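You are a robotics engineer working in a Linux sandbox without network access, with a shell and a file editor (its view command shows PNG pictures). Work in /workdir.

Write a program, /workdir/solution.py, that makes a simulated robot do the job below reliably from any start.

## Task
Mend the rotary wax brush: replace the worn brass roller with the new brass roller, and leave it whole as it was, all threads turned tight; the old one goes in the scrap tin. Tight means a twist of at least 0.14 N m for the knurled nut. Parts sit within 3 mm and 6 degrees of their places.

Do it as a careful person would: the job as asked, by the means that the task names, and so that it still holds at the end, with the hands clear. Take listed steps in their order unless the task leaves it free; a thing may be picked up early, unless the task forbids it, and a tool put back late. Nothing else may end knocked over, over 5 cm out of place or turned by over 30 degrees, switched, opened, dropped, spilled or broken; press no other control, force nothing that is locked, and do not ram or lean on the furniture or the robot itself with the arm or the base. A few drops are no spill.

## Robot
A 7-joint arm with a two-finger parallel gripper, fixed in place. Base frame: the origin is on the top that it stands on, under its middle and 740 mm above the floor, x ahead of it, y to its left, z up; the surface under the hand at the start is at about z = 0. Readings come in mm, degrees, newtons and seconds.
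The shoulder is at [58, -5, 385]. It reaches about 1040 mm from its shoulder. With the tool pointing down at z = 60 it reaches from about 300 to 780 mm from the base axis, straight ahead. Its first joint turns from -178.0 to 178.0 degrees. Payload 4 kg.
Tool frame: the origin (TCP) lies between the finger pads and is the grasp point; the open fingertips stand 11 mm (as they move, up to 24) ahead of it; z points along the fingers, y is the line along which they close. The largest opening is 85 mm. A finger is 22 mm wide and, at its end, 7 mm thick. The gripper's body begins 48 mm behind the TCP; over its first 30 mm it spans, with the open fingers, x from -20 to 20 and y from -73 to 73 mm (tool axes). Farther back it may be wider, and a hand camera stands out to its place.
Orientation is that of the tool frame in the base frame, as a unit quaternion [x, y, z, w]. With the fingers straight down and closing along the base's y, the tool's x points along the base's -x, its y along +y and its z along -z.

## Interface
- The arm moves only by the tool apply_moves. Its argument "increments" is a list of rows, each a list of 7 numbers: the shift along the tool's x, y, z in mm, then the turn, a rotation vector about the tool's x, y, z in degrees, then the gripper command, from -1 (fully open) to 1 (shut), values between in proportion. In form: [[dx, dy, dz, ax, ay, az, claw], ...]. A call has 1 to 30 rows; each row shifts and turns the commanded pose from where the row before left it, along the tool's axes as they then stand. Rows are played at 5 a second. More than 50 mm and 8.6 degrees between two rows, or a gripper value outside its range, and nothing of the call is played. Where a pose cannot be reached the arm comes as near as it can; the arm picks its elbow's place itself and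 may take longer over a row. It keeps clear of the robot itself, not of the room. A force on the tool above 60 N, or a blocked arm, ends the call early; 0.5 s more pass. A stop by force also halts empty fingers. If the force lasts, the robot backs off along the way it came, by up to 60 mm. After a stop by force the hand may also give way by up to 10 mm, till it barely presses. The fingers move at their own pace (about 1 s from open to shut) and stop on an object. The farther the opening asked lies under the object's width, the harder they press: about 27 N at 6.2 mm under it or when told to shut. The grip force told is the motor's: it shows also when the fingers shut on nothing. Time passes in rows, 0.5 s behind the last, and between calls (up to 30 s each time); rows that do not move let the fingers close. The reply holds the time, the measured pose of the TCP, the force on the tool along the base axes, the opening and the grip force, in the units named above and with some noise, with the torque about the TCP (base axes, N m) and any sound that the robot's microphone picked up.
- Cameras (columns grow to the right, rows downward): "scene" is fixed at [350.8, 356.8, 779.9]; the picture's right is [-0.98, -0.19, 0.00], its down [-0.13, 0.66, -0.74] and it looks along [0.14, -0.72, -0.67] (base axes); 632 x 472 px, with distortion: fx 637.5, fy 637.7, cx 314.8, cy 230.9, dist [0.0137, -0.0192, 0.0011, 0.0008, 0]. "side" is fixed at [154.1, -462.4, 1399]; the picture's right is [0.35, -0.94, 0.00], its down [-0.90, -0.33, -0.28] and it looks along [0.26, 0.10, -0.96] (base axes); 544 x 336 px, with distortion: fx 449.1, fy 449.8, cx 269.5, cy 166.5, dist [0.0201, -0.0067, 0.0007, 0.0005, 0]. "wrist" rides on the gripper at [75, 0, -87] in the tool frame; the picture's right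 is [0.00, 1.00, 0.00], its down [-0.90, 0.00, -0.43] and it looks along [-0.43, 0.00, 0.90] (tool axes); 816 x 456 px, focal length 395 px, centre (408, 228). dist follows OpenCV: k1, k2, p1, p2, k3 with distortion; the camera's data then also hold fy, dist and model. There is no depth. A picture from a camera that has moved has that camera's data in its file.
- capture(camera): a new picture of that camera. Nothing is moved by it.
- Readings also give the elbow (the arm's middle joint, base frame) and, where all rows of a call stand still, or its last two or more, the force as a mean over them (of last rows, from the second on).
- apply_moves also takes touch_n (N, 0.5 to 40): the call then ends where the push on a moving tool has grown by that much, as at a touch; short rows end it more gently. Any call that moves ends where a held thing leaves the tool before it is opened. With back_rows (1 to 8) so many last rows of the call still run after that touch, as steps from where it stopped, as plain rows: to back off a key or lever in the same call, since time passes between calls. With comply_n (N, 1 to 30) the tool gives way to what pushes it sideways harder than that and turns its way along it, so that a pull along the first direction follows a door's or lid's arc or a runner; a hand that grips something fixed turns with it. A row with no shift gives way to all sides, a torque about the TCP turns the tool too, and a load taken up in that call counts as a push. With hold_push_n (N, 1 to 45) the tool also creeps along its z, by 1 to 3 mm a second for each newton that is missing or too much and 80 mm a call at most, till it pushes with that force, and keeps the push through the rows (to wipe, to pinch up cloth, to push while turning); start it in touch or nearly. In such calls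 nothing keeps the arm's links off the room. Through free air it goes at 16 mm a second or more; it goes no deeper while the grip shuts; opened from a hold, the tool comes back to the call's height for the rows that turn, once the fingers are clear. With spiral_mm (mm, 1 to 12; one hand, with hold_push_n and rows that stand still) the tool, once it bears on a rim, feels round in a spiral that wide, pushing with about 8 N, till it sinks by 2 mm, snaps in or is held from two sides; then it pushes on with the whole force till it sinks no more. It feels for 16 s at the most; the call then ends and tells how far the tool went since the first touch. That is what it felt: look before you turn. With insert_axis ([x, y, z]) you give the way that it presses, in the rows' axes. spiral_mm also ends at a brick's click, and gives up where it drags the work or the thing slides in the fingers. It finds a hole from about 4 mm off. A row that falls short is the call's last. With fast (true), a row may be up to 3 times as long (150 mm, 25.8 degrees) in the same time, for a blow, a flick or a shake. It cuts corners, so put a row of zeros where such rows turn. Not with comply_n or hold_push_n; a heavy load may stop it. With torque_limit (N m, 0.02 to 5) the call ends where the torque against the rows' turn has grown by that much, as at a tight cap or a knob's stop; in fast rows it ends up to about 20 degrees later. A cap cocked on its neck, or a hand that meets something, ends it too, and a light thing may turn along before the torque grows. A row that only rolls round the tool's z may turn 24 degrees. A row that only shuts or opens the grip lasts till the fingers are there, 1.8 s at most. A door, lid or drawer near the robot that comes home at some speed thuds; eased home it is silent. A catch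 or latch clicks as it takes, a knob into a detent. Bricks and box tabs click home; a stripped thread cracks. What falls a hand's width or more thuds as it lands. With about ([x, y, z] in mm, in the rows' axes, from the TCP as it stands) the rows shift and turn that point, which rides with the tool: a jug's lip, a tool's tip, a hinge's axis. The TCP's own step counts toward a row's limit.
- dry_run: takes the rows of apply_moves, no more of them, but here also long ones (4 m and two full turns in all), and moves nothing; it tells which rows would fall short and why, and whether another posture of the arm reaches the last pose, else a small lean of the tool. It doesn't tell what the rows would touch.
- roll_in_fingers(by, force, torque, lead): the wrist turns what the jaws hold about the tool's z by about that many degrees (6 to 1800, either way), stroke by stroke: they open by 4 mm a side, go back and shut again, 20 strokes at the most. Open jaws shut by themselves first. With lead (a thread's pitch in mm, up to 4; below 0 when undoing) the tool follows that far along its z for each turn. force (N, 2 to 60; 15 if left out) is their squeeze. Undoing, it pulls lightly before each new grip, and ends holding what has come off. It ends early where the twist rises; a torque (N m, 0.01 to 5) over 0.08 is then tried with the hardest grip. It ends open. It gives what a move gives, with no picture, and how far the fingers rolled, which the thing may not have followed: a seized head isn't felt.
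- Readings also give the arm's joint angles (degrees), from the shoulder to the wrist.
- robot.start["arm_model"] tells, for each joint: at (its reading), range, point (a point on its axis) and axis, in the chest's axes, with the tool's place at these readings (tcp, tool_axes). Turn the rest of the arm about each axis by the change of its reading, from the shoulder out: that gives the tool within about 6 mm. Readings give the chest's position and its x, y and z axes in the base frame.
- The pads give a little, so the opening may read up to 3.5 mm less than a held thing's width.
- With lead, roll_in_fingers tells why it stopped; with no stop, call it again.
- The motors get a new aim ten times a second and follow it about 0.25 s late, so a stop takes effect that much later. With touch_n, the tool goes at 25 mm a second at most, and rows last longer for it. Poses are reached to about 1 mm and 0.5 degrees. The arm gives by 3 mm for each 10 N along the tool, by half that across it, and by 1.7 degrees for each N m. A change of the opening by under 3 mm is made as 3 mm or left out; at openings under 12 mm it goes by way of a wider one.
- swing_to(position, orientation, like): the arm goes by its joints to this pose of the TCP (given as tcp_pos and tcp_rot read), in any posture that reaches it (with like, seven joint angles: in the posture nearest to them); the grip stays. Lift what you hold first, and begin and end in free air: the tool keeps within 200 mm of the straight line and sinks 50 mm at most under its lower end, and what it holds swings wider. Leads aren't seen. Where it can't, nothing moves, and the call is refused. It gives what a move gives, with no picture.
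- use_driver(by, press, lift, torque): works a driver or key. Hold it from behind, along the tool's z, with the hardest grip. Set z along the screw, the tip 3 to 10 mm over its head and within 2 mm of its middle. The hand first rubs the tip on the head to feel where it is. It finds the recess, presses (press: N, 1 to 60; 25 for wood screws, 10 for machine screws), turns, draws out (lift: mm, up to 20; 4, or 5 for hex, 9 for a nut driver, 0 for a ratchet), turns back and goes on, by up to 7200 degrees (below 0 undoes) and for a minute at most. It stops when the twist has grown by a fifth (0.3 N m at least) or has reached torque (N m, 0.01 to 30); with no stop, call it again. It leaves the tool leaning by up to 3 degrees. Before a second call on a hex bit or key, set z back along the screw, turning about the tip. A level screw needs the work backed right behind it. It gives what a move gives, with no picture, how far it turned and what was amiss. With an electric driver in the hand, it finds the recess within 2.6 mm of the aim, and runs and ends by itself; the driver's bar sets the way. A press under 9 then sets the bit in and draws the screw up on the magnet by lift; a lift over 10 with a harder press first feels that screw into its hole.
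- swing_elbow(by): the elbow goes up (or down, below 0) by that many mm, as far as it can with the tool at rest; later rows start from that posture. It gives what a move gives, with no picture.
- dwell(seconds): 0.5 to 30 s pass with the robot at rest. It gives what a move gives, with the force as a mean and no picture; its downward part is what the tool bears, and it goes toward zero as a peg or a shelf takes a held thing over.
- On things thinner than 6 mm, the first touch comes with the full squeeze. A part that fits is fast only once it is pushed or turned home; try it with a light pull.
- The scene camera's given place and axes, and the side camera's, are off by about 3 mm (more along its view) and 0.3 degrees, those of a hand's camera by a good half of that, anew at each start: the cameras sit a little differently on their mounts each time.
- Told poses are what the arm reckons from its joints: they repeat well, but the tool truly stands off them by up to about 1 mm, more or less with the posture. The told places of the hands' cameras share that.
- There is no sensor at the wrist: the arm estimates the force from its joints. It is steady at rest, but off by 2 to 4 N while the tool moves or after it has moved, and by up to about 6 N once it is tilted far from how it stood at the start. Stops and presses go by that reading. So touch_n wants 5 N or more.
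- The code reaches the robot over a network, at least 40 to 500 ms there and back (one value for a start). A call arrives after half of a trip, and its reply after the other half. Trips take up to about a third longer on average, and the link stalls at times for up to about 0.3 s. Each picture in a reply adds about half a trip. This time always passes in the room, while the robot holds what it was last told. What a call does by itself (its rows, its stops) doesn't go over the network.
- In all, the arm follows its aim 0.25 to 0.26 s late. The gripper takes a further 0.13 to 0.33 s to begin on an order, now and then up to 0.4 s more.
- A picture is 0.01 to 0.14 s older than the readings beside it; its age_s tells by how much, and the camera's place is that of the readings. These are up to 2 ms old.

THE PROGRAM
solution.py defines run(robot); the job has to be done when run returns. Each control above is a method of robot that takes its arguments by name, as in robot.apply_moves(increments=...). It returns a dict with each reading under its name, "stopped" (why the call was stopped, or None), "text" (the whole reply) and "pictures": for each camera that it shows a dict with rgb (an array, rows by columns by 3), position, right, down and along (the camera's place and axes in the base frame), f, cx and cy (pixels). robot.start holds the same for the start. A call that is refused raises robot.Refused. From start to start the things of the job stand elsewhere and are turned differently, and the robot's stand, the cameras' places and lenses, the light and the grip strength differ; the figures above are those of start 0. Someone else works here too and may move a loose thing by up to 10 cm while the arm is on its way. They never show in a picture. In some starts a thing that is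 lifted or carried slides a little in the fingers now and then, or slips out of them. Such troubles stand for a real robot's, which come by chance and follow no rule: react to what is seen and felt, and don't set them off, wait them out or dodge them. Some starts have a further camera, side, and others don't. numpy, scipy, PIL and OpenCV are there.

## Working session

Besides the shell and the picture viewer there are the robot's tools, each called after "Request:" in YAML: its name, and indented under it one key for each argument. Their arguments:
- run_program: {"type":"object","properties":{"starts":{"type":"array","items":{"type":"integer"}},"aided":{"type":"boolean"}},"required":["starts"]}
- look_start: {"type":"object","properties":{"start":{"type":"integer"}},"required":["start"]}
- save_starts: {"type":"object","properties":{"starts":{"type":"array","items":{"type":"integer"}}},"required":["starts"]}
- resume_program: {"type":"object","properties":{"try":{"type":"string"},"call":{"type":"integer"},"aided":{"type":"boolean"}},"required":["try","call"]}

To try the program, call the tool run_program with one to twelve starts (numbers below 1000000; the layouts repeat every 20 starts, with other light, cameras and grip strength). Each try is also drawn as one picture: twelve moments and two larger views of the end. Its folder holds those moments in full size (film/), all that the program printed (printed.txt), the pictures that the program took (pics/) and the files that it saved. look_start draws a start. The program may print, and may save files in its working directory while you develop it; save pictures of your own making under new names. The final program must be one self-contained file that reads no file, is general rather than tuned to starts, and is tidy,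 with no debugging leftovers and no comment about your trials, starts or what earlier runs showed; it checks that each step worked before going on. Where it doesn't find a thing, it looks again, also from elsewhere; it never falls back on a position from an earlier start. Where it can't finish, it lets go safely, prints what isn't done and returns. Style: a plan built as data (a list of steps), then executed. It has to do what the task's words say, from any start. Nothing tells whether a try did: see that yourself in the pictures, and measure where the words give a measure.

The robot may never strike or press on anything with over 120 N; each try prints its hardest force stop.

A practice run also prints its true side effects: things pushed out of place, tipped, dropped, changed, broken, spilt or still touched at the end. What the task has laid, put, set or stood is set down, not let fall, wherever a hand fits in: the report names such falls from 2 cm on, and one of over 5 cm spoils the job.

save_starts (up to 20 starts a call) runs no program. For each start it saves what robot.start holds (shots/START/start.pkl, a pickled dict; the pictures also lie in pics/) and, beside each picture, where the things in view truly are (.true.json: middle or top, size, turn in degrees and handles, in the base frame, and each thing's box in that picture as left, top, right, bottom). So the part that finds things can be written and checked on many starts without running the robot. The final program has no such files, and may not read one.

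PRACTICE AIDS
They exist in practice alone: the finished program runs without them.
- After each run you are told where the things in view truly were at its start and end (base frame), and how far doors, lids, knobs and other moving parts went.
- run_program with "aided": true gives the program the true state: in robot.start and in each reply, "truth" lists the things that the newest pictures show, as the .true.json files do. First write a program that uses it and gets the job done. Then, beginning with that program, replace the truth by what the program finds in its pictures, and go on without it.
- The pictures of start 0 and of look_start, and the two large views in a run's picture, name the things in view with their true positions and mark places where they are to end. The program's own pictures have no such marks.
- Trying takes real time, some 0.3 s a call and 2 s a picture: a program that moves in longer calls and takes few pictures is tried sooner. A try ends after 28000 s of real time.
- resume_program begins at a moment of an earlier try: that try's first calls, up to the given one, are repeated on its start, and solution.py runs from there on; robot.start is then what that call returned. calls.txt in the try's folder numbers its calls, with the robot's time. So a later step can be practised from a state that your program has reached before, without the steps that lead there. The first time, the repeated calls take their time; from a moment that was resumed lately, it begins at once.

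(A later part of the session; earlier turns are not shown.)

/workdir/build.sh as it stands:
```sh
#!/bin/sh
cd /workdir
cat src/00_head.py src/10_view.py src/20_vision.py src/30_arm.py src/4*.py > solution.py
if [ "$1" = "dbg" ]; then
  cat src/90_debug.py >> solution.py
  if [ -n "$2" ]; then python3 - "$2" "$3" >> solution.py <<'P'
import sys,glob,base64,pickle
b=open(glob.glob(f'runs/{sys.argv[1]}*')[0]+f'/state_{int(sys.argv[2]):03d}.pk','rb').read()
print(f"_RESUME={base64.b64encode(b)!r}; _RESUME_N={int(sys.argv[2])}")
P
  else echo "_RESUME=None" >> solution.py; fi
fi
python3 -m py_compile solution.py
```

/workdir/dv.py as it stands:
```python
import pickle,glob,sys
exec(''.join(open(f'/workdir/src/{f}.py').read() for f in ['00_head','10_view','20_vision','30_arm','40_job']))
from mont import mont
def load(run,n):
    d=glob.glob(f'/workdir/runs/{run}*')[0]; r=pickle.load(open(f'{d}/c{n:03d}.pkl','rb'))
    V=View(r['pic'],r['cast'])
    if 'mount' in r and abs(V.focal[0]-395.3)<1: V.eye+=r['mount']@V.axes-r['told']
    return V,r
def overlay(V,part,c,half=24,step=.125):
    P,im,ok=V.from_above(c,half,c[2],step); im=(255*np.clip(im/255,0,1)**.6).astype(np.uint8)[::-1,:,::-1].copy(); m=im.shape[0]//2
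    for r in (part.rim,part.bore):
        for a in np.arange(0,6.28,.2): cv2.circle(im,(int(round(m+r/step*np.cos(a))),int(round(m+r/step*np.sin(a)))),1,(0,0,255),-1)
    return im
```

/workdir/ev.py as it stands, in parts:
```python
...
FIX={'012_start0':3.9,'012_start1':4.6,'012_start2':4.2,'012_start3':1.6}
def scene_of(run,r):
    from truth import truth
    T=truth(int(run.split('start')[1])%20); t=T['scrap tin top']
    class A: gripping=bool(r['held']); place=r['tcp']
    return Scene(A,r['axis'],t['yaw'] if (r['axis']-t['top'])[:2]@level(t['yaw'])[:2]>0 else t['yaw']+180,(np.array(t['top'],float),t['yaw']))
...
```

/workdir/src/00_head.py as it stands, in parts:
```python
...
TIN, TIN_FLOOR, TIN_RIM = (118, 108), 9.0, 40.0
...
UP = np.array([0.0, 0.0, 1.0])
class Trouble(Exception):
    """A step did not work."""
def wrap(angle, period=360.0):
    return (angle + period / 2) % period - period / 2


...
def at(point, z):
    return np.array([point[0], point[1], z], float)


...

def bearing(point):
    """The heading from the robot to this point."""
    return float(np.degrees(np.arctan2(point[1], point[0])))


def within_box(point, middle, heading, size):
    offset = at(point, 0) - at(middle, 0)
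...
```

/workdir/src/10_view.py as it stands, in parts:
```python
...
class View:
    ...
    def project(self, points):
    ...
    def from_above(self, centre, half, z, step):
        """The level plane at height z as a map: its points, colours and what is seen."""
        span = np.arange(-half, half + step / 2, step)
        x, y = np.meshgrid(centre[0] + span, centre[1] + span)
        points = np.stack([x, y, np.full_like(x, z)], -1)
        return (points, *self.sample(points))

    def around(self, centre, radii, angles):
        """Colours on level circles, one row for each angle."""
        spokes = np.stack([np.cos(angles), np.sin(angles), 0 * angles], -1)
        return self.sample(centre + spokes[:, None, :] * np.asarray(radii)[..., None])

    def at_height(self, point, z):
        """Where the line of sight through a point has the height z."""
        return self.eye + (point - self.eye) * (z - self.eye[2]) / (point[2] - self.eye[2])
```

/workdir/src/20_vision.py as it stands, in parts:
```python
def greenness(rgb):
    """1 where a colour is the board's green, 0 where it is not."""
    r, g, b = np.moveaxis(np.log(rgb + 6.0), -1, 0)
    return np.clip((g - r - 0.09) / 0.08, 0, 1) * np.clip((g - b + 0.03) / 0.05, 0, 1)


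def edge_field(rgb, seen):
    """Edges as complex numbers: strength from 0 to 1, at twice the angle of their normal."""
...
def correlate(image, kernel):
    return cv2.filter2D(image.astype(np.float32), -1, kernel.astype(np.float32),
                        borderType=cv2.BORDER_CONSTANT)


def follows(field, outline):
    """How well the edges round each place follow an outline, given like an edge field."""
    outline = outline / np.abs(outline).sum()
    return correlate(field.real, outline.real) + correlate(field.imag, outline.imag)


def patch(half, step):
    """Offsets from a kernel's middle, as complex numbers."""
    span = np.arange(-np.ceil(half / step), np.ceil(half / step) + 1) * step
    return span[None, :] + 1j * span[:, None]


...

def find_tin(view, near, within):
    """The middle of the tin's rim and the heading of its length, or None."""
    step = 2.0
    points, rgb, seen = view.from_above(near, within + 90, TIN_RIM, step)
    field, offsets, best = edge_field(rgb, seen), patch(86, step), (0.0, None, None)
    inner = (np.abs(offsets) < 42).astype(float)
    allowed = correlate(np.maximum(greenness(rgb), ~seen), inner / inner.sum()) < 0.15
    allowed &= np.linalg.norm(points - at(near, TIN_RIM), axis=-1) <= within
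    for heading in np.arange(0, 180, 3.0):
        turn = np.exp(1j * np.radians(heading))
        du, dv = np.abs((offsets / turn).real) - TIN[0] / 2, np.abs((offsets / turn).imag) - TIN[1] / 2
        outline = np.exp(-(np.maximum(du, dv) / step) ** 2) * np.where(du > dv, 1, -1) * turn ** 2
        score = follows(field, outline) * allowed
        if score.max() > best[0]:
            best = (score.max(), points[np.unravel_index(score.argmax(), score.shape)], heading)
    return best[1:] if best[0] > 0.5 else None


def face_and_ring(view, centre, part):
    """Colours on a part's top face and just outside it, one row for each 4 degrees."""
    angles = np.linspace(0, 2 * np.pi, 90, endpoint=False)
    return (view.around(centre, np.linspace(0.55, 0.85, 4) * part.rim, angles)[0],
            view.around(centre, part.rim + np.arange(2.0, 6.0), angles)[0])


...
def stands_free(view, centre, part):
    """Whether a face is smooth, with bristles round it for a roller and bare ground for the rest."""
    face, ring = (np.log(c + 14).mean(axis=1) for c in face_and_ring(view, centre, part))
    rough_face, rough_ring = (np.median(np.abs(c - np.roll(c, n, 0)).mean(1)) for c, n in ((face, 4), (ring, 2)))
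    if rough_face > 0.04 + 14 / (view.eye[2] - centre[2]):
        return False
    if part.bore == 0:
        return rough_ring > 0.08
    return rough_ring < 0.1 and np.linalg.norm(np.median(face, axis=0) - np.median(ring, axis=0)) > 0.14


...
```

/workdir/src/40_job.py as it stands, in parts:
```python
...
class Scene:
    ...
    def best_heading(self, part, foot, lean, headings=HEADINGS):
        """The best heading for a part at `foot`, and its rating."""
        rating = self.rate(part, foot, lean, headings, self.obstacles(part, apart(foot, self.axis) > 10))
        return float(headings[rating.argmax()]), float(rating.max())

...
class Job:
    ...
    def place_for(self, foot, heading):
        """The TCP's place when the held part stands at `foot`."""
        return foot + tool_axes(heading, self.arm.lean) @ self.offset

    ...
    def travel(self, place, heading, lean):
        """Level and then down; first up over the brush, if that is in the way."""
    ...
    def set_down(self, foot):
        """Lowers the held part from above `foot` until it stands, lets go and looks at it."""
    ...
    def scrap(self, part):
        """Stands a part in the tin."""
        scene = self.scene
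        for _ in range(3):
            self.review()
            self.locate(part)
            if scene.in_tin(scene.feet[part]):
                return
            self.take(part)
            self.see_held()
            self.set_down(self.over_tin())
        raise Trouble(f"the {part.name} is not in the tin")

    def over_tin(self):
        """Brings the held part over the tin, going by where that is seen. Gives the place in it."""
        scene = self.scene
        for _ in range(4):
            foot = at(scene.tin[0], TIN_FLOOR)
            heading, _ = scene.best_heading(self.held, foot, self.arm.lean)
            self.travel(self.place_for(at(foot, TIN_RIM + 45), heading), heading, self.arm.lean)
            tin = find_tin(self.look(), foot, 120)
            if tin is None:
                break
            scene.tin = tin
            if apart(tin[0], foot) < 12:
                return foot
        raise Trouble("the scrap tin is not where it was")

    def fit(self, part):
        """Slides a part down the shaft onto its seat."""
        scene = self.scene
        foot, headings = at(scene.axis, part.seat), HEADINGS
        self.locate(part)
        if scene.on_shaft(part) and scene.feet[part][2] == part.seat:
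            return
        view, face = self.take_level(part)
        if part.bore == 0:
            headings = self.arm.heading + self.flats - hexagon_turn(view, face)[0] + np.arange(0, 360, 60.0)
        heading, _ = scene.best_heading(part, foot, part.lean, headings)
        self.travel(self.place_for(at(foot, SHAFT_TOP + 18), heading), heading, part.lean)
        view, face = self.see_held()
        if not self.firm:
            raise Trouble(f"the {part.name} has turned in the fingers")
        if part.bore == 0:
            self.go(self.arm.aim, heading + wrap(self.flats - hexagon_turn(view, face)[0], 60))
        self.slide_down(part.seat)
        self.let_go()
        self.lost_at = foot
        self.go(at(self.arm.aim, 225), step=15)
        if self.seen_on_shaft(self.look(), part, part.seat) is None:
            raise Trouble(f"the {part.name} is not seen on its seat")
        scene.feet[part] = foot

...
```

View /workdir/m.png

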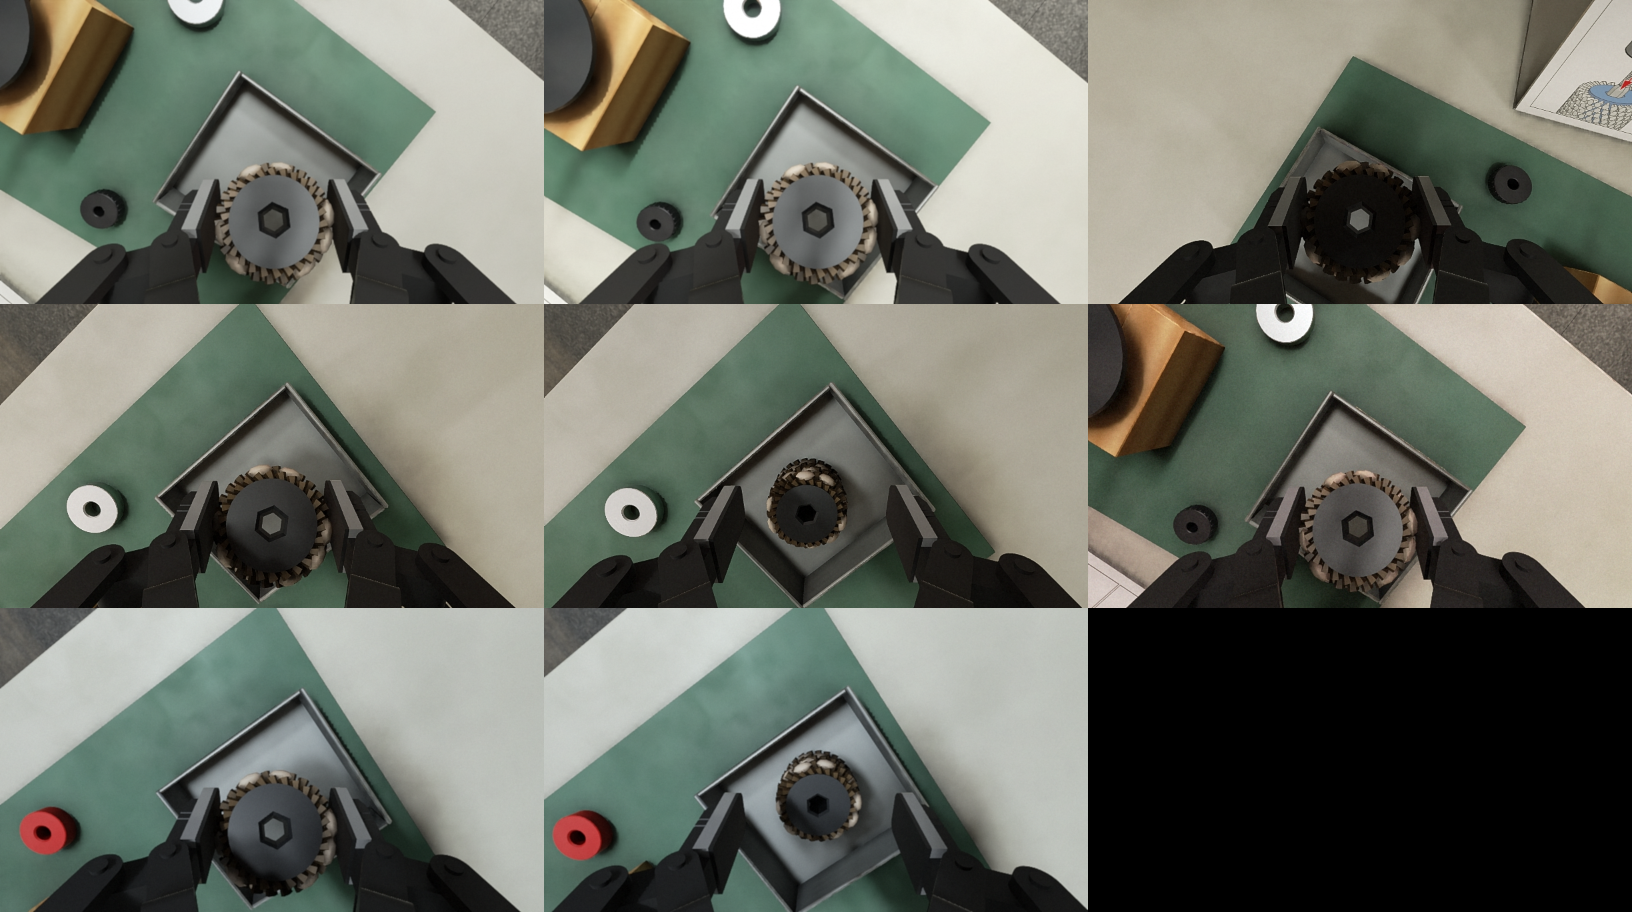

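```bash
cd /workdir && python3 - <<'E'
import re
p='src/10_view.py'; s=open(p).read()
s=s.replace('''    def at_height(self, point, z):''','''    def behind_hand(self, points):
        """Whether the fingers, or what they hold, may hide these points from the wrist camera."""
        x, y = np.moveaxis((self.project(points) - self.middle) / self.focal, -1, 0)
        return (y > 0.01) & (np.abs(x) < 0.42 + 1.8 * np.maximum(y - 0.22, 0))

    def at_height(self, point, z):''')
open(p,'w').write(s)
p='src/20_vision.py'; s=open(p).read()
old=s[s.index('def find_tin'):s.index('def face_and_ring')]
new='''def find_tin(view, near, within):
    """The middle of the tin's rim and the heading of its length, or None."""
    step = 2.0
    points, rgb, seen = view.from_above(near, within + 90, TIN_RIM, step)
    seen &= ~view.behind_hand(points)
    field, offsets, best = edge_field(rgb, seen), patch(86, step), (0.0, None, None)
    inner = (np.abs(offsets) < 46) / np.sum(np.abs(offsets) < 46)
    allowed = correlate(greenness(rgb) * seen, inner) < 0.2 * correlate(seen, inner) - 0.02
    allowed &= np.linalg.norm(points - at(near, TIN_RIM), axis=-1) <= within
    for heading in np.arange(0, 180, 3.0):
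        turn = np.exp(1j * np.radians(heading))
        du, dv = np.abs((offsets / turn).real) - TIN[0] / 2, np.abs((offsets / turn).imag) - TIN[1] / 2
        outline = np.exp(-(np.maximum(du, dv) / step) ** 2) * np.where(du > dv, 1, -1) * turn ** 2
        in_sight = correlate(seen, np.abs(outline) / np.abs(outline).sum())
        score = follows(field, outline) / (0.25 + 0.75 * np.maximum(in_sight, 0.35)) * allowed
        if score.max() > best[0]:
            best = (score.max(), points[np.unravel_index(score.argmax(), score.shape)], heading)
    print('score',best[0])
    return best[1:] if best[0] > 0.5 else None


'''
s=s.replace(old,new)
open(p,'w').write(s)
E
cat > t4.py <<'E'
from ev import *
for d in sorted(glob.glob('/workdir/runs/012*')):
    run=d.split('/')[-1]
    for f in sorted(glob.glob(d+'/c*.pkl')):
        n=int(f[-7:-4]); V,r=load(run,n)
        if ('tin' in r['who'] or 'overviews' in r['who']) and r['axis'] is not None:
            V.eye+=FIX.get(run,0)*np.array([0,-30.2,-110.8])/114.8@V.axes; S=scene_of(run,r); t=find_tin(V,S.tin[0],120 if r['tcp'][2]<200 else 220)
            print('   ',run,n,r['tcp'][2],r['held'],V.project(S.tin[0]).round(),t and ((t[0]-S.tin[0]).round(),round(wrap(t[1]-S.tin[1],180))))
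E
python3 t4.py | paste - - | awk '{$2=sprintf("%.2f",$2); print}' | head -70
```

```text
score 0.69 012_start0 82 400.0 None [208. 257.] (array([-2., 0., 31.]), 0)
score 0.56 012_start0 115 292.7 worn brass roller [214. 357.] (array([ 8., 0., 31.]), -90)
score 0.69 012_start0 119 399.6 worn brass roller [443. 190.] (array([ 0., -12., 31.]), 0)
score 0.54 012_start0 122 109.6 worn brass roller [400. 265.] (array([ 0., -2., 31.]), 0)
score 0.69 012_start0 126 399.6 worn brass roller [442. 189.] (array([ 0., -12., 31.]), 0)
score 0.38 012_start0 129 108.1 worn brass roller [417. 282.] None
score 0.69 012_start0 140 399.7 None [444. 190.] (array([ 6., -6., 31.]), 0)
score 0.70 012_start0 197 399.7 None [208. 255.] (array([ 0., 0., 31.]), 0)
score 0.78 012_start0 208 400.1 None [209. 252.] (array([ 0., 0., 31.]), 0)
score 0.70 012_start0 219 400.0 None [207. 256.] (array([-2., 0., 31.]), 0)
score 0.76 012_start0 230 400.2 None [208. 253.] (array([-2., 0., 31.]), 0)
score 0.78 012_start0 241 400.7 None [210. 253.] (array([ 0., -2., 31.]), 0)
score 0.87 012_start1 83 400.1 None [634. 155.] (array([ 2., 2., 31.]), 0)
score 0.63 012_start1 120 293.1 worn brass roller [219. 306.] (array([ 0., 0., 31.]), 0)
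score 0.12 012_start1 123 111.2 worn brass roller [398. 346.] None
score 0.82 012_start1 127 400.0 worn brass roller [453. 176.] (array([ 2., 0., 31.]), 0)
score 0.49 012_start1 130 105.8 worn brass roller [407. 279.] None
score 0.50 012_start1 135 99.5 None [406. 283.] (array([ -6., -20., 31.]), -90)
score 0.76 012_start1 139 400.1 None [455. 182.] (array([ 2., 0., 31.]), 0)
score 0.68 012_start2 84 399.2 None [206. 276.] (array([-6., 2., 31.]), 0)
score 0.56 012_start2 118 293.4 worn brass roller [210. 359.] (array([-2., 2., 31.]), 0)
score 0.69 012_start2 122 400.6 worn brass roller [439. 194.] (array([ 0., 2., 31.]), 0)
score 0.34 012_start2 125 107.9 worn brass roller [404. 284.] None
score 0.70 012_start2 135 400.0 None [442. 193.] (array([ -6., -10., 31.]), -90)
score 0.32 012_start2 146 399.8 None [494. 259.] None
score 0.34 012_start2 162 400.0 None [497. 260.] None
score 0.32 012_start2 178 399.8 None [498. 259.] None
score 0.31 012_start2 189 399.8 None [499. 262.] None
score 0.57 012_start3 110 292.5 worn brass roller [212. 358.] (array([-2., 2., 31.]), 3)
score 0.75 012_start3 114 399.4 worn brass roller [484. 187.] (array([-16., -8., 31.]), -90)
score 0.53 012_start3 117 104.9 worn brass roller [412. 277.] (array([ 8., -16., 31.]), -90)
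score 0.55 012_start3 122 96.8 None [412. 282.] (array([ 8., -16., 31.]), -90)
```

```bash
cd /workdir && python3 - <<'E'
import json,glob
f=sorted(glob.glob('shots/3/**/*scene*.true.json',recursive=True))[0]
d=json.load(open(f))
for x in (d if isinstance(d,list) else d.get('things',d)): print({k:v for k,v in x.items() if k!='box'})
E
ls runs/012_start3 | grep -v '^c[0-9]\|^state' 
```

```text
{'name': 'new brass roller', 'centre': [431.0, -180.0, 27.0], 'size': [54.0, 54.0, 44.0], 'yaw': 24.0, 'tilt': 0, 'foot_top_z': [5.0, 49.0]}
{'name': 'brush spacer', 'centre': [410.0, -325.0, 123.0], 'size': [36.0, 36.0, 12.0], 'yaw': 135.0, 'tilt': 0, 'foot_top_z': [117.0, 129.0]}
{'name': 'nylon roller', 'centre': [410.0, -325.0, 151.0], 'size': [54.0, 54.0, 44.0], 'yaw': 135.0, 'tilt': 0, 'foot_top_z': [129.0, 173.0]}
{'name': 'clamp collar', 'centre': [410.0, -325.0, 178.0], 'size': [40.0, 40.0, 10.0], 'yaw': 135.0, 'tilt': 0, 'foot_top_z': [173.0, 183.0]}
{'name': 'knurled nut', 'centre': [410.0, -325.0, 191.0], 'size': [30.0, 30.0, 15.0], 'yaw': 135.0, 'tilt': 0, 'foot_top_z': [184.0, 199.0]}
{'name': 'worn brass roller', 'centre': [410.0, -325.0, 95.0], 'size': [54.0, 54.0, 44.0], 'yaw': 135.0, 'tilt': 0, 'foot_top_z': [73.0, 117.0]}
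{'name': 'scrap tin', 'top': [552.0, -452.0, 9.0], 'size': [112.0, 102.0], 'yaw': 135.0}
{'name': 'brush handle', 'centre': [410.0, -325.0, 102.0], 'size': [80.0, 80.0, 193.0], 'yaw': 135.0, 'tilt': 0, 'foot_top_z': [5.0, 198.0]}
calls.txt
film
film.png
log.txt
pics
printed.txt
solution.py
```

```bash
cd /workdir && python3 - <<'E'
p='src/10_view.py'; s=open(p).read()
s=s[:s.index('    def behind_hand')]+s[s.index('    def at_height'):]
open(p,'w').write(s)
p='src/20_vision.py'; s=open(p).read()
old=s[s.index('def find_tin'):s.index('def face_and_ring')]
new='''def find_tin(view, near, within):
    """The middle of the tin's rim and the heading of its length, or None."""
    step = 1.5
    points, rgb, seen = view.from_above(near, within + 90, TIN_RIM, step)
    field, offsets, best = edge_field(rgb, seen), patch(86, step), (0.0, None, None)
    inner = (np.abs(offsets) < 50).astype(float)
    allowed = correlate(np.maximum(greenness(rgb), ~seen), inner / inner.sum()) < 0.06
    allowed &= np.linalg.norm(points - at(near, TIN_RIM), axis=-1) <= within
    for heading in np.arange(0, 180, 3.0):
        turn = np.exp(1j * np.radians(heading))
        du, dv = np.abs((offsets / turn).real) - TIN[0] / 2, np.abs((offsets / turn).imag) - TIN[1] / 2
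        outline = np.exp(-((np.maximum(du, dv) + 1) / 2.5) ** 2) * np.where(du > dv, 1, -1) * turn ** 2
        score = follows(field, outline) * allowed
        if score.max() > best[0]:
            best = (score.max(), points[np.unravel_index(score.argmax(), score.shape)], heading)
    print('score',best[0])
    return best[1:] if best[0] > 0.45 else None


'''
s=s.replace(old,new)
open(p,'w').write(s)
E
sed -i "s/if ('tin' in r\['who'\] or 'overviews' in r\['who'\]) and r\['axis'\] is not None:/if r['tcp'][2]>380 and r['axis'] is not None:/" t4.py
time python3 t4.py | paste - - | awk '{$2=sprintf("%.2f",$2); print}' | head -70
```

```text
score 0.71 012_start0 82 400.0 None [208. 257.] (array([-1., -2., 31.]), 0)
score 0.76 012_start0 119 399.6 worn brass roller [443. 190.] (array([-2., 2., 31.]), 0)
score 0.79 012_start0 126 399.6 worn brass roller [442. 189.] (array([-2., 2., 31.]), 0)
score 0.80 012_start0 140 399.7 None [444. 190.] (array([-1., 0., 31.]), 0)
score 0.72 012_start0 197 399.7 None [208. 255.] (array([-1., -2., 31.]), 0)
score 0.76 012_start0 208 400.1 None [209. 252.] (array([-1., -1., 31.]), 0)
score 0.71 012_start0 219 400.0 None [207. 256.] (array([-1., -2., 31.]), 0)
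score 0.76 012_start0 230 400.2 None [208. 253.] (array([-1., -2., 31.]), 0)
score 0.76 012_start0 241 400.7 None [210. 253.] (array([-1., -2., 31.]), 0)
score 0.80 012_start1 83 400.1 None [634. 155.] (array([ 2., 2., 31.]), 0)
score 0.80 012_start1 127 400.0 worn brass roller [453. 176.] (array([ 2., 0., 31.]), 0)
score 0.78 012_start1 139 400.1 None [455. 182.] (array([ 2., 0., 31.]), 0)
score 0.65 012_start2 84 399.2 None [206. 276.] (array([-6., 2., 31.]), 0)
score 0.78 012_start2 122 400.6 worn brass roller [439. 194.] (array([ 0., 2., 31.]), 0)
score 0.77 012_start2 135 400.0 None [442. 193.] (array([ 0., 2., 31.]), 0)
score 0.76 012_start2 146 399.8 None [494. 259.] (array([ 0., 4., 31.]), 0)
score 0.71 012_start2 162 400.0 None [497. 260.] (array([ 0., 4., 31.]), 0)
score 0.72 012_start2 178 399.8 None [498. 259.] (array([ 0., 4., 31.]), 0)
score 0.70 012_start2 189 399.8 None [499. 262.] (array([ 0., 4., 31.]), 0)
score 0.80 012_start3 114 399.4 worn brass roller [484. 187.] (array([-2., -1., 31.]), 0)
real	0m17.644s
user	0m17.278s
sys	0m0.420s
```

```bash
cd /workdir && python3 - <<'E'
p='src/20_vision.py'; s=open(p).read()
s=s.replace("    print('score',best[0])\n","")
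s=s.replace('''    """Whether a face is smooth, with bristles round it for a roller and bare ground for the rest."""
    face, ring = (np.log(c + 14).mean(axis=1) for c in face_and_ring(view, centre, part))
''','''    """Whether a face is smooth, with bristles round it for a roller, and for the rest with
    a hole in it and bare ground all round."""
    face, ring = (np.log(c + 14).mean(axis=1) for c in face_and_ring(view, centre, part))
''')
s=s.replace('''    return rough_ring < 0.1 and np.linalg.norm(np.median(face, axis=0) - np.median(ring, axis=0)) > 0.14
''','''    hole = np.log(view.around(centre, np.array([0.3, 0.6]) * part.bore, np.arange(0, 6.2, 0.4))[0] + 14)
    face_to_ring, face_to_hole = (np.linalg.norm(c - np.median(face, axis=0), axis=-1) for c in (ring, hole))
    print('SF',part.name,round(float(np.percentile(face_to_ring, 35)),2), round(float(np.percentile(face_to_hole, 70)),2), round(view.eye[2]-centre[2]))
    return rough_ring < 0.1 and np.percentile(face_to_ring, 35) > 0.12 and np.percentile(face_to_hole, 70) > 0.08
''')
open(p,'w').write(s)
p='src/40_job.py'; s=open(p).read()
old=s[s.index('            self.set_down(self.over_tin())'):s.index('    def fit(self')]
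new='''            foot = at(scene.tin[0], TIN_FLOOR)
            heading, _ = scene.best_heading(part, foot, self.arm.lean)
            self.travel(self.place_for(foot + 50 * UP, heading), heading, self.arm.lean)
            self.set_down(foot)
        raise Trouble(f"the {part.name} is not in the tin")

'''
s=s.replace(old,new)
open(p,'w').write(s)
E
python3 ev.py 012 > o.txt; tail -1 o.txt; grep SF o.txt | awk '{print $2, $(NF-2), $(NF-1), $NF}' | sort -k3 -n | head -24; echo;  grep SF o.txt | awk '{print $2, $(NF-2), $(NF-1), $NF}' | sort -k2 -n | head -14
```

```text
{('FALSE', 'clamp'): '0/3', ('FALSE', 'knurled'): '0/3', ('FALSE', 'new'): '0/5', ('FALSE', 'worn'): '0/1', ('between', 'clamp'): '1/1', ('between', 'knurled'): '1/1', ('between', 'new'): '20/20', ('between', 'nylon'): '1/1', ('between', 'spacer'): '2/2', ('far', 'clamp'): '20/20', ('far', 'knurled'): '51/51', ('far', 'new'): '25/25', ('far', 'nylon'): '38/38', ('far', 'spacer'): '13/13', ('far', 'worn'): '13/14', ('held', 'clamp'): '6/6', ('held', 'knurled'): '6/6', ('held', 'new'): '40/40', ('held', 'nylon'): '6/6', ('held', 'spacer'): '8/8', ('held', 'worn'): '9/9', ('near', 'clamp'): '4/4', ('near', 'knurled'): '10/10', ('near', 'new'): '4/4', ('near', 'nylon'): '4/4', ('near', 'spacer'): '6/6', ('near', 'worn'): '5/5'}
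knurled 0.31 0.2 473
clamp 0.07 0.24 510
clamp 0.25 0.24 525
knurled 0.18 0.36 481
knurled 0.18 1.07 452
spacer 1.2 1.32 131
spacer 0.98 1.41 134
knurled 0.48 1.47 337
knurled 0.44 1.48 381
clamp 0.53 1.5 529
knurled 0.44 1.51 318
knurled 0.59 1.51 280
knurled 0.46 1.52 321
knurled 0.5 1.54 384
knurled 0.45 1.56 339
knurled 0.49 1.56 350
clamp 0.54 1.59 528
knurled 0.55 1.62 317
knurled 0.58 1.62 312
spacer 0.85 1.62 494
spacer 0.85 1.62 494
knurled 0.47 1.64 280
knurled 0.3 1.65 491
knurled 0.7 1.65 481

clamp 0.07 0.24 510
knurled 0.18 0.36 481
knurled 0.18 1.07 452
clamp 0.25 0.24 525
knurled 0.25 2.04 171
knurled 0.28 1.92 170
knurled 0.29 1.92 169
knurled 0.29 2.02 168
clamp 0.3 2.16 480
knurled 0.3 1.65 491
knurled 0.3 1.68 491
knurled 0.31 0.2 473
clamp 0.32 2.9 486
knurled 0.32 1.88 390
```

```bash
cd /workdir && python3 - <<'E'
p='src/20_vision.py'; s=open(p).read()
import re
s=re.sub(r"    print\('SF'.*\n","",s)
s=s.replace("np.percentile(face_to_hole, 70) > 0.08","np.percentile(face_to_hole, 70) > 0.42")
open(p,'w').write(s)
p='src/00_head.py'; s=open(p).read()
s=s.replace("\n\n\n\n\ndef bearing","\n\n\ndef bearing")
open(p,'w').write(s)
E
./build.sh dbg
```

```text
(no output)
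```

Request:
run_program:
  starts: [0,1,2,4,5,7,8,9,10,11,12,13]
  aided: true

```text
start 0: the program ran to its end; ended at 771 s after 248 calls; force stops 0; side effects: none; picture: runs/013_start0/film.png
truly, at the start (base frame, mm): new brass roller middle [312.0, -143.0, 27.0], turned -77.0 degrees; brush spacer middle [375.0, -290.0, 123.0], turned 135.0 degrees; nylon roller middle [375.0, -290.0, 151.0], turned 135.0 degrees; clamp collar middle [375.0, -290.0, 178.0], turned 135.0 degrees; knurled nut middle [375.0, -290.0, 191.0], turned 135.0 degrees; worn brass roller middle [375.0, -290.0, 95.0], turned 135.0 degrees; scrap tin top [516.0, -417.0, 9.0], turned 135.0 degrees; brush handle middle [375.0, -290.0, 102.0], turned 135.0 degrees; brush work board middle [375.0, -290.0, 27.0], turned 135.0 degrees; scrap tin middle [516.0, -417.0, 23.0], turned 135.0 degrees
truly, at the end (base frame, mm): new brass roller middle [375.0, -290.0, 95.0], turned -41.0 degrees; brush spacer middle [375.0, -290.0, 123.0], turned 135.0 degrees; nylon roller middle [375.0, -290.0, 151.0], turned 137.0 degrees; clamp collar middle [375.0, -289.0, 178.0], turned -12.0 degrees; knurled nut middle [375.0, -290.0, 191.0], turned -46.0 degrees; worn brass roller middle [516.0, -417.0, 31.0], turned 96.0 degrees; scrap tin top [516.0, -417.0, 9.0], turned 135.0 degrees; brush handle middle [375.0, -290.0, 102.0], turned 137.0 degrees; brush work board middle [375.0, -290.0, 27.0], turned 135.0 degrees; scrap tin middle [516.0, -417.0, 23.0], turned 135.0 degrees; wax brush leaflet middle [220.0, -583.0, 133.0], turned 122.0 degrees
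The brush is mended, its nut is tight and the worn roller is in the tin.
real 922

start 1: the program ran to its end; ended at 831 s after 253 calls; force stops 0; side effects: none; picture: runs/013_start1/film.png
truly, at the start (base frame, mm): new brass roller middle [177.0, -220.0, 27.0], turned 126.0 degrees; brush spacer middle [160.0, -470.0, 123.0], turned 90.0 degrees; nylon roller middle [160.0, -470.0, 151.0], turned 90.0 degrees; clamp collar middle [160.0, -470.0, 178.0], turned 90.0 degrees; knurled nut middle [160.0, -470.0, 191.0], turned 90.0 degrees; worn brass roller middle [160.0, -470.0, 95.0], turned 90.0 degrees; scrap tin top [170.0, -660.0, 9.0], turned 90.0 degrees
truly, at the end (base frame, mm): new brass roller middle [160.0, -470.0, 95.0], turned 152.0 degrees; brush spacer middle [160.0, -470.0, 123.0], turned 82.0 degrees; nylon roller middle [160.0, -470.0, 151.0], turned 91.0 degrees; clamp collar middle [161.0, -470.0, 178.0], turned -45.0 degrees; knurled nut middle [160.0, -470.0, 191.0], turned -98.0 degrees; worn brass roller middle [173.0, -660.0, 31.0], turned 51.0 degrees; scrap tin top [170.0, -660.0, 9.0], turned 90.0 degrees; brush handle middle [160.0, -470.0, 102.0], turned 91.0 degrees; brush work board middle [160.0, -470.0, 27.0], turned 90.0 degrees; scrap tin middle [170.0, -660.0, 23.0], turned 90.0 degrees; wax brush leaflet middle [-134.0, -400.0, 133.0], turned 103.0 degrees
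   REFUSED roll_in_fingers tighten/roll 1873.9766122136116 is not a number from -1800 to 1800
   call 236 While trying to screw the nut on tight: 1873.9766122136116 is not a number from -1800 to 1800.
The brush is mended, its nut is tight and the worn roller is in the tin.
real 1016

start 2: the program ran to its end; ended at 744 s after 257 calls; force stops 0; side effects: none; picture: runs/013_start2/film.png
truly, at the start (base frame, mm): new brass roller middle [234.0, -160.0, 27.0], turned 169.0 degrees; brush spacer middle [375.0, -290.0, 123.0], turned 135.0 degrees; nylon roller middle [375.0, -290.0, 151.0], turned 135.0 degrees; clamp collar middle [375.0, -290.0, 178.0], turned 135.0 degrees; knurled nut middle [375.0, -290.0, 191.0], turned 135.0 degrees; worn brass roller middle [375.0, -290.0, 95.0], turned 135.0 degrees; scrap tin top [516.0, -417.0, 9.0], turned 135.0 degrees
truly, at the end (base frame, mm): new brass roller middle [375.0, -290.0, 95.0], turned 135.0 degrees; brush spacer middle [374.0, -290.0, 123.0], turned 133.0 degrees; nylon roller middle [375.0, -290.0, 151.0], turned 140.0 degrees; clamp collar middle [375.0, -290.0, 178.0], turned -13.0 degrees; knurled nut middle [375.0, -290.0, 191.0], turned -45.0 degrees; worn brass roller middle [516.0, -416.0, 31.0], turned 95.0 degrees; scrap tin top [516.0, -417.0, 9.0], turned 135.0 degrees; brush handle middle [375.0, -290.0, 102.0], turned 136.0 degrees; brush work board middle [375.0, -290.0, 27.0], turned 135.0 degrees; wax brush leaflet middle [228.0, -521.0, 133.0], turned 129.0 degrees; scrap tin middle [516.0, -417.0, 23.0], turned 135.0 degrees
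   REFUSED roll_in_fingers tighten/roll 1888.7996061656013 is not a number from -1800 to 1800
   call 240 While trying to screw the nut on tight: 1888.7996061656013 is not a number from -1800 to 1800.
The brush is mended, its nut is tight and the worn roller is in the tin.
real 911

start 4: the program ran to its end; ended at 654 s after 268 calls; force stops 0; side effects: none; picture: runs/013_start4/film.png
truly, at the start (base frame, mm): new brass roller middle [352.0, -242.0, 27.0], turned -9.0 degrees; brush spacer middle [481.0, -254.0, 123.0], turned 135.0 degrees; nylon roller middle [481.0, -254.0, 151.0], turned 135.0 degrees; clamp collar middle [481.0, -254.0, 178.0], turned 135.0 degrees; knurled nut middle [481.0, -254.0, 191.0], turned 135.0 degrees; worn brass roller middle [481.0, -254.0, 95.0], turned 135.0 degrees; scrap tin top [622.0, -382.0, 9.0], turned 135.0 degrees
truly, at the end (base frame, mm): new brass roller middle [481.0, -254.0, 95.0], turned -45.0 degrees; brush spacer middle [481.0, -255.0, 123.0], turned 155.0 degrees; nylon roller middle [481.0, -255.0, 151.0], turned -46.0 degrees; clamp collar middle [481.0, -255.0, 178.0], turned 155.0 degrees; knurled nut middle [481.0, -255.0, 196.0], turned -44.0 degrees; worn brass roller middle [620.0, -384.0, 31.0], turned 106.0 degrees; scrap tin top [622.0, -382.0, 9.0], turned 135.0 degrees; brush handle middle [481.0, -255.0, 102.0], turned 134.0 degrees; brush work board middle [481.0, -254.0, 27.0], turned 135.0 degrees; scrap tin middle [622.0, -382.0, 23.0], turned 135.0 degrees; wax brush leaflet middle [295.0, -501.0, 133.0], turned 151.0 degrees
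   REFUSED roll_in_fingers tighten/roll 2083.1376525155383 is not a number from -1800 to 1800
   call 234 While trying to screw the nut on tight: 2083.1376525155383 is not a number from -1800 to 1800.
   REFUSED roll_in_fingers tighten/roll 2084.774783743952 is not a number from -1800 to 1800
   call 238 While trying to screw the nut on tight: 2084.774783743952 is not a number from -1800 to 1800.
   REFUSED roll_in_fingers tighten/roll 2066.815895540849 is not a number from -1800 to 1800
   call 243 While trying to screw the nut on tight: 2066.815895540849 is not a number from -1800 to 1800.
   REFUSED roll_in_fingers tighten/roll 2128.684067450675 is not a number from -1800 to 1800
   call 248 While trying to screw the nut on tight: 2128.684067450675 is not a number from -1800 to 1800.
   REFUSED roll_in_fingers tighten/roll 2079.231804244805 is not a number from -1800 to 1800
   call 253 While trying to screw the nut on tight: 2079.231804244805 is not a number from -1800 to 1800.
   REFUSED roll_in_fingers tighten/roll 2072.5958654504266 is not a number from -1800 to 1800
   call 260 While trying to screw the nut on tight: 2072.5958654504266 is not a number from -1800 to 1800.
Not done: screw the nut on tight; take the hand away.
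real 759

start 5: the program ran to its end; ended at 773 s after 246 calls; force stops 0; side effects: none; picture: runs/013_start5/film.png
truly, at the start (base frame, mm): new brass roller middle [356.0, -26.0, 27.0], turned 80.0 degrees; brush spacer middle [481.0, -254.0, 123.0], turned 135.0 degrees; nylon roller middle [481.0, -254.0, 151.0], turned 135.0 degrees; clamp collar middle [481.0, -254.0, 178.0], turned 135.0 degrees; knurled nut middle [481.0, -254.0, 191.0], turned 135.0 degrees; worn brass roller middle [481.0, -254.0, 95.0], turned 135.0 degrees; scrap tin top [622.0, -382.0, 9.0], turned 135.0 degrees; brush handle middle [481.0, -254.0, 102.0], turned 135.0 degrees
truly, at the end (base frame, mm): new brass roller middle [481.0, -254.0, 95.0], turned 77.0 degrees; brush spacer middle [481.0, -254.0, 123.0], turned 127.0 degrees; nylon roller middle [481.0, -254.0, 151.0], turned 137.0 degrees; clamp collar middle [481.0, -254.0, 178.0], turned -11.0 degrees; knurled nut middle [481.0, -254.0, 191.0], turned -45.0 degrees; worn brass roller middle [620.0, -383.0, 31.0], turned 106.0 degrees; scrap tin top [622.0, -382.0, 9.0], turned 135.0 degrees; brush handle middle [481.0, -254.0, 102.0], turned 136.0 degrees; brush work board middle [481.0, -254.0, 27.0], turned 135.0 degrees; scrap tin middle [622.0, -382.0, 23.0], turned 135.0 degrees; wax brush leaflet middle [277.0, -498.0, 133.0], turned 126.0 degrees
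The brush is mended, its nut is tight and the worn roller is in the tin.
real 972

start 7: the program ran to its end; ended at 802 s after 257 calls; force stops 0; side effects: none; picture: runs/013_start7/film.png
truly, at the start (base frame, mm): new brass roller middle [325.0, 694.0, 27.0], turned 41.0 degrees; brush spacer middle [310.0, 430.0, 123.0], turned 90.0 degrees; nylon roller middle [310.0, 430.0, 151.0], turned 90.0 degrees; clamp collar middle [310.0, 430.0, 178.0], turned 90.0 degrees; knurled nut middle [310.0, 430.0, 191.0], turned 90.0 degrees; worn brass roller middle [310.0, 430.0, 95.0], turned 90.0 degrees; scrap tin top [320.0, 240.0, 9.0], turned 90.0 degrees; wax brush leaflet middle [-7.0, 452.0, 133.0], turned 96.0 degrees
truly, at the end (base frame, mm): new brass roller middle [310.0, 430.0, 95.0], turned -31.0 degrees; brush spacer middle [310.0, 430.0, 123.0], turned 103.0 degrees; nylon roller middle [310.0, 430.0, 151.0], turned 91.0 degrees; clamp collar middle [310.0, 430.0, 178.0], turned 81.0 degrees; knurled nut middle [310.0, 430.0, 191.0], turned -8.0 degrees; worn brass roller middle [318.0, 238.0, 31.0], turned -119.0 degrees; scrap tin top [320.0, 240.0, 9.0], turned 90.0 degrees; brush handle middle [310.0, 430.0, 102.0], turned 91.0 degrees; brush work board middle [310.0, 430.0, 27.0], turned 90.0 degrees; scrap tin middle [320.0, 240.0, 23.0], turned 90.0 degrees; wax brush leaflet middle [-7.0, 452.0, 133.0], turned 96.0 degrees
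The brush is mended, its nut is tight and the worn roller is in the tin.
real 955

start 8: the program ran to its end; ended at 325 s after 78 calls; force stops 0; side effects: none; picture: runs/013_start8/film.png
truly, at the start (base frame, mm): new brass roller middle [396.0, 268.0, 27.0], turned -95.0 degrees; brush spacer middle [520.0, 260.0, 123.0], turned 180.0 degrees; nylon roller middle [520.0, 260.0, 151.0], turned -180.0 degrees; clamp collar middle [520.0, 260.0, 178.0], turned -180.0 degrees; knurled nut middle [520.0, 260.0, 191.0], turned 180.0 degrees; worn brass roller middle [520.0, 260.0, 95.0], turned 180.0 degrees; scrap tin top [710.0, 270.0, 9.0], turned -180.0 degrees; wax brush leaflet middle [635.0, -26.0, 133.0], turned 172.0 degrees; brush handle middle [520.0, 260.0, 102.0], turned -180.0 degrees
truly, at the end (base frame, mm): new brass roller middle [396.0, 268.0, 27.0], turned -95.0 degrees; brush spacer middle [520.0, 260.0, 123.0], turned -179.0 degrees; nylon roller middle [520.0, 260.0, 151.0], turned -179.0 degrees; clamp collar middle [305.0, 191.0, 10.0], turned -128.0 degrees; knurled nut middle [423.0, 349.0, 13.0], turned -142.0 degrees; worn brass roller middle [520.0, 260.0, 95.0], turned -179.0 degrees; scrap tin top [710.0, 270.0, 9.0], turned -180.0 degrees; brush handle middle [520.0, 260.0, 102.0], turned -179.0 degrees; brush work board middle [520.0, 260.0, 27.0], turned -180.0 degrees; wax brush leaflet middle [635.0, -26.0, 133.0], turned 172.0 degrees
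   call 60 While trying to take the nylon roller off: the arm stopped on its way: out of reach.
   call 63 While trying to take the nylon roller off: the arm stopped on its way: out of reach.
   call 66 While trying to take the nylon roller off: the arm stopped on its way: out of reach.
   call 69 While trying to take the nylon roller off: the arm stopped on its way: out of reach.
   call 72 While trying to take the nylon roller off: the arm stopped on its way: out of reach.
   call 75 While trying to take the nylon roller off: the arm stopped on its way: out of reach.
Not done: take the nylon roller off; take the spacer off; put the worn roller in the tin; fit the new roller; fit the spacer; fit the nylon roller; fit the collar; screw the nut on tight; take the hand away.
real 450

start 9: the program ran to its end; ended at 792 s after 259 calls; force stops 0; side effects: none; picture: runs/013_start9/film.png
truly, at the start (base frame, mm): new brass roller middle [435.0, -111.0, 27.0], turned -66.0 degrees; brush spacer middle [516.0, -219.0, 123.0], turned 135.0 degrees; nylon roller middle [516.0, -219.0, 151.0], turned 135.0 degrees; clamp collar middle [516.0, -219.0, 178.0], turned 135.0 degrees; knurled nut middle [516.0, -219.0, 191.0], turned 135.0 degrees; worn brass roller middle [516.0, -219.0, 95.0], turned 135.0 degrees; scrap tin top [658.0, -346.0, 9.0], turned 135.0 degrees
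truly, at the end (base frame, mm): new brass roller middle [516.0, -219.0, 95.0], turned -43.0 degrees; brush spacer middle [516.0, -219.0, 123.0], turned 147.0 degrees; nylon roller middle [516.0, -219.0, 151.0], turned 137.0 degrees; clamp collar middle [516.0, -219.0, 178.0], turned -53.0 degrees; knurled nut middle [516.0, -219.0, 191.0], turned 35.0 degrees; worn brass roller middle [656.0, -346.0, 31.0], turned 106.0 degrees; scrap tin top [658.0, -346.0, 9.0], turned 135.0 degrees; brush handle middle [516.0, -219.0, 102.0], turned 136.0 degrees; brush work board middle [516.0, -219.0, 27.0], turned 135.0 degrees; scrap tin middle [658.0, -346.0, 23.0], turned 135.0 degrees; wax brush leaflet middle [260.0, -397.0, 133.0], turned 124.0 degrees
The brush is mended, its nut is tight and the worn roller is in the tin.
real 916

start 10: the program ran to its end; ended at 757 s after 251 calls; force stops 0; side effects: none; picture: runs/013_start10/film.png
truly, at the start (base frame, mm): new brass roller middle [337.0, -256.0, 27.0], turned -10.0 degrees; brush spacer middle [446.0, -290.0, 123.0], turned 135.0 degrees; nylon roller middle [446.0, -290.0, 151.0], turned 135.0 degrees; clamp collar middle [446.0, -290.0, 178.0], turned 135.0 degrees; knurled nut middle [446.0, -290.0, 191.0], turned 135.0 degrees; worn brass roller middle [446.0, -290.0, 95.0], turned 135.0 degrees; scrap tin top [587.0, -417.0, 9.0], turned 135.0 degrees; wax brush leaflet middle [277.0, -576.0, 133.0], turned 155.0 degrees
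truly, at the end (base frame, mm): new brass roller middle [446.0, -290.0, 95.0], turned -44.0 degrees; nylon roller middle [446.0, -290.0, 151.0], turned -45.0 degrees; clamp collar middle [446.0, -289.0, 178.0], turned 150.0 degrees; knurled nut middle [446.0, -290.0, 191.0], turned -45.0 degrees; worn brass roller middle [584.0, -418.0, 31.0], turned 106.0 degrees; scrap tin top [587.0, -417.0, 9.0], turned 135.0 degrees; brush handle middle [446.0, -290.0, 102.0], turned 136.0 degrees; brush work board middle [446.0, -290.0, 27.0], turned 135.0 degrees; scrap tin middle [587.0, -417.0, 23.0], turned 135.0 degrees; wax brush leaflet middle [277.0, -576.0, 133.0], turned 155.0 degrees
The brush is mended, its nut is tight and the worn roller is in the tin.
real 947

start 11: the program ran to its end; ended at 834 s after 291 calls; force stops 0; side effects: none; picture: runs/013_start11/film.png
truly, at the start (base frame, mm): new brass roller middle [320.0, -112.0, 27.0], turned -53.0 degrees; brush spacer middle [481.0, -184.0, 123.0], turned 135.0 degrees; nylon roller middle [481.0, -184.0, 151.0], turned 135.0 degrees; clamp collar middle [481.0, -184.0, 178.0], turned 135.0 degrees; knurled nut middle [481.0, -184.0, 191.0], turned 135.0 degrees; worn brass roller middle [481.0, -184.0, 95.0], turned 135.0 degrees; scrap tin top [622.0, -311.0, 9.0], turned 135.0 degrees; wax brush leaflet middle [277.0, -413.0, 133.0], turned 136.0 degrees; brush handle middle [481.0, -184.0, 102.0], turned 135.0 degrees
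truly, at the end (base frame, mm): new brass roller middle [481.0, -184.0, 95.0], turned -41.0 degrees; brush spacer middle [481.0, -183.0, 123.0], turned -60.0 degrees; nylon roller middle [481.0, -184.0, 151.0], turned 137.0 degrees; clamp collar middle [481.0, -183.0, 178.0], turned 138.0 degrees; knurled nut middle [481.0, -184.0, 191.0], turned -47.0 degrees; worn brass roller middle [622.0, -312.0, 31.0], turned 94.0 degrees; scrap tin top [622.0, -311.0, 9.0], turned 135.0 degrees; brush handle middle [481.0, -184.0, 102.0], turned 136.0 degrees; brush work board middle [481.0, -184.0, 27.0], turned 135.0 degrees; scrap tin middle [622.0, -311.0, 23.0], turned 135.0 degrees; wax brush leaflet middle [277.0, -413.0, 133.0], turned 136.0 degrees
   call 157 While trying to fit the new roller: the new brass roller does not go down the shaft.
The brush is mended, its nut is tight and the worn roller is in the tin.
real 1029

start 12: the program ran to its end; ended at 755 s after 259 calls; force stops 0; side effects: none; picture: runs/013_start12/film.png
truly, at the start (base frame, mm): new brass roller middle [112.0, -240.0, 27.0], turned 109.0 degrees; brush spacer middle [10.0, -420.0, 123.0], turned 90.0 degrees; nylon roller middle [10.0, -420.0, 151.0], turned 90.0 degrees; clamp collar middle [10.0, -420.0, 178.0], turned 90.0 degrees; knurled nut middle [10.0, -420.0, 191.0], turned 90.0 degrees; worn brass roller middle [10.0, -420.0, 95.0], turned 90.0 degrees; scrap tin top [20.0, -610.0, 9.0], turned 90.0 degrees; wax brush leaflet middle [-276.0, -331.0, 133.0], turned 82.0 degrees; brush handle middle [10.0, -420.0, 102.0], turned 90.0 degrees
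truly, at the end (base frame, mm): new brass roller middle [10.0, -420.0, 95.0], turned 93.0 degrees; brush spacer middle [10.0, -420.0, 123.0], turned 53.0 degrees; nylon roller middle [10.0, -420.0, 151.0], turned 92.0 degrees; clamp collar middle [9.0, -420.0, 178.0], turned 92.0 degrees; knurled nut middle [10.0, -420.0, 191.0], turned -98.0 degrees; worn brass roller middle [19.0, -611.0, 31.0], turned 140.0 degrees; scrap tin top [20.0, -610.0, 9.0], turned 90.0 degrees; brush handle middle [10.0, -420.0, 102.0], turned 91.0 degrees; brush work board middle [10.0, -420.0, 27.0], turned 90.0 degrees; scrap tin middle [20.0, -610.0, 23.0], turned 90.0 degrees; wax brush leaflet middle [-276.0, -331.0, 133.0], turned 82.0 degrees
   call 32 While trying to unscrew the nut and set it aside: the knurled nut is not in the fingers.
The brush is mended, its nut is tight and the worn roller is in the tin.
real 942

start 13: the program ran to its end; ended at 596 s after 248 calls; force stops 0; side effects: none; picture: runs/013_start13/film.png
truly, at the start (base frame, mm): new brass roller middle [377.0, -225.0, 27.0], turned 20.0 degrees; nylon roller middle [481.0, -254.0, 151.0], turned 135.0 degrees; clamp collar middle [481.0, -254.0, 178.0], turned 135.0 degrees; knurled nut middle [481.0, -254.0, 191.0], turned 135.0 degrees; worn brass roller middle [481.0, -254.0, 95.0], turned 135.0 degrees; scrap tin top [622.0, -382.0, 9.0], turned 135.0 degrees; brush handle middle [481.0, -254.0, 102.0], turned 135.0 degrees; wax brush leaflet middle [251.0, -388.0, 133.0], turned 135.0 degrees; brush work board middle [481.0, -254.0, 27.0], turned 135.0 degrees
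truly, at the end (base frame, mm): new brass roller middle [481.0, -254.0, 95.0], turned -42.0 degrees; nylon roller middle [481.0, -254.0, 151.0], turned -48.0 degrees; clamp collar middle [481.0, -254.0, 178.0], turned 148.0 degrees; knurled nut middle [489.0, -384.0, 13.0], turned 12.0 degrees; worn brass roller middle [620.0, -381.0, 31.0], turned 106.0 degrees; scrap tin top [622.0, -382.0, 9.0], turned 135.0 degrees; brush handle middle [481.0, -254.0, 102.0], turned 135.0 degrees; brush work board middle [481.0, -254.0, 27.0], turned 135.0 degrees; wax brush leaflet middle [251.0, -388.0, 133.0], turned 135.0 degrees; scrap tin middle [622.0, -382.0, 23.0], turned 135.0 degrees
   call 158 While trying to fit the spacer: the spacer is not in the fingers.
   call 236 While trying to screw the nut on tight: the arm stopped on its way: out of reach.
   call 239 While trying to screw the nut on tight: the arm stopped on its way: out of reach.
   call 241 While trying to screw the nut on tight: the arm stopped on its way: out of reach.
   call 243 While trying to screw the nut on tight: the arm stopped on its way: out of reach.
   call 245 While trying to screw the nut on tight: the arm stopped on its way: out of reach.
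   call 247 While trying to screw the nut on tight: the arm stopped on its way: out of reach.
Not done: screw the nut on tight; take the hand away.
real 666
```

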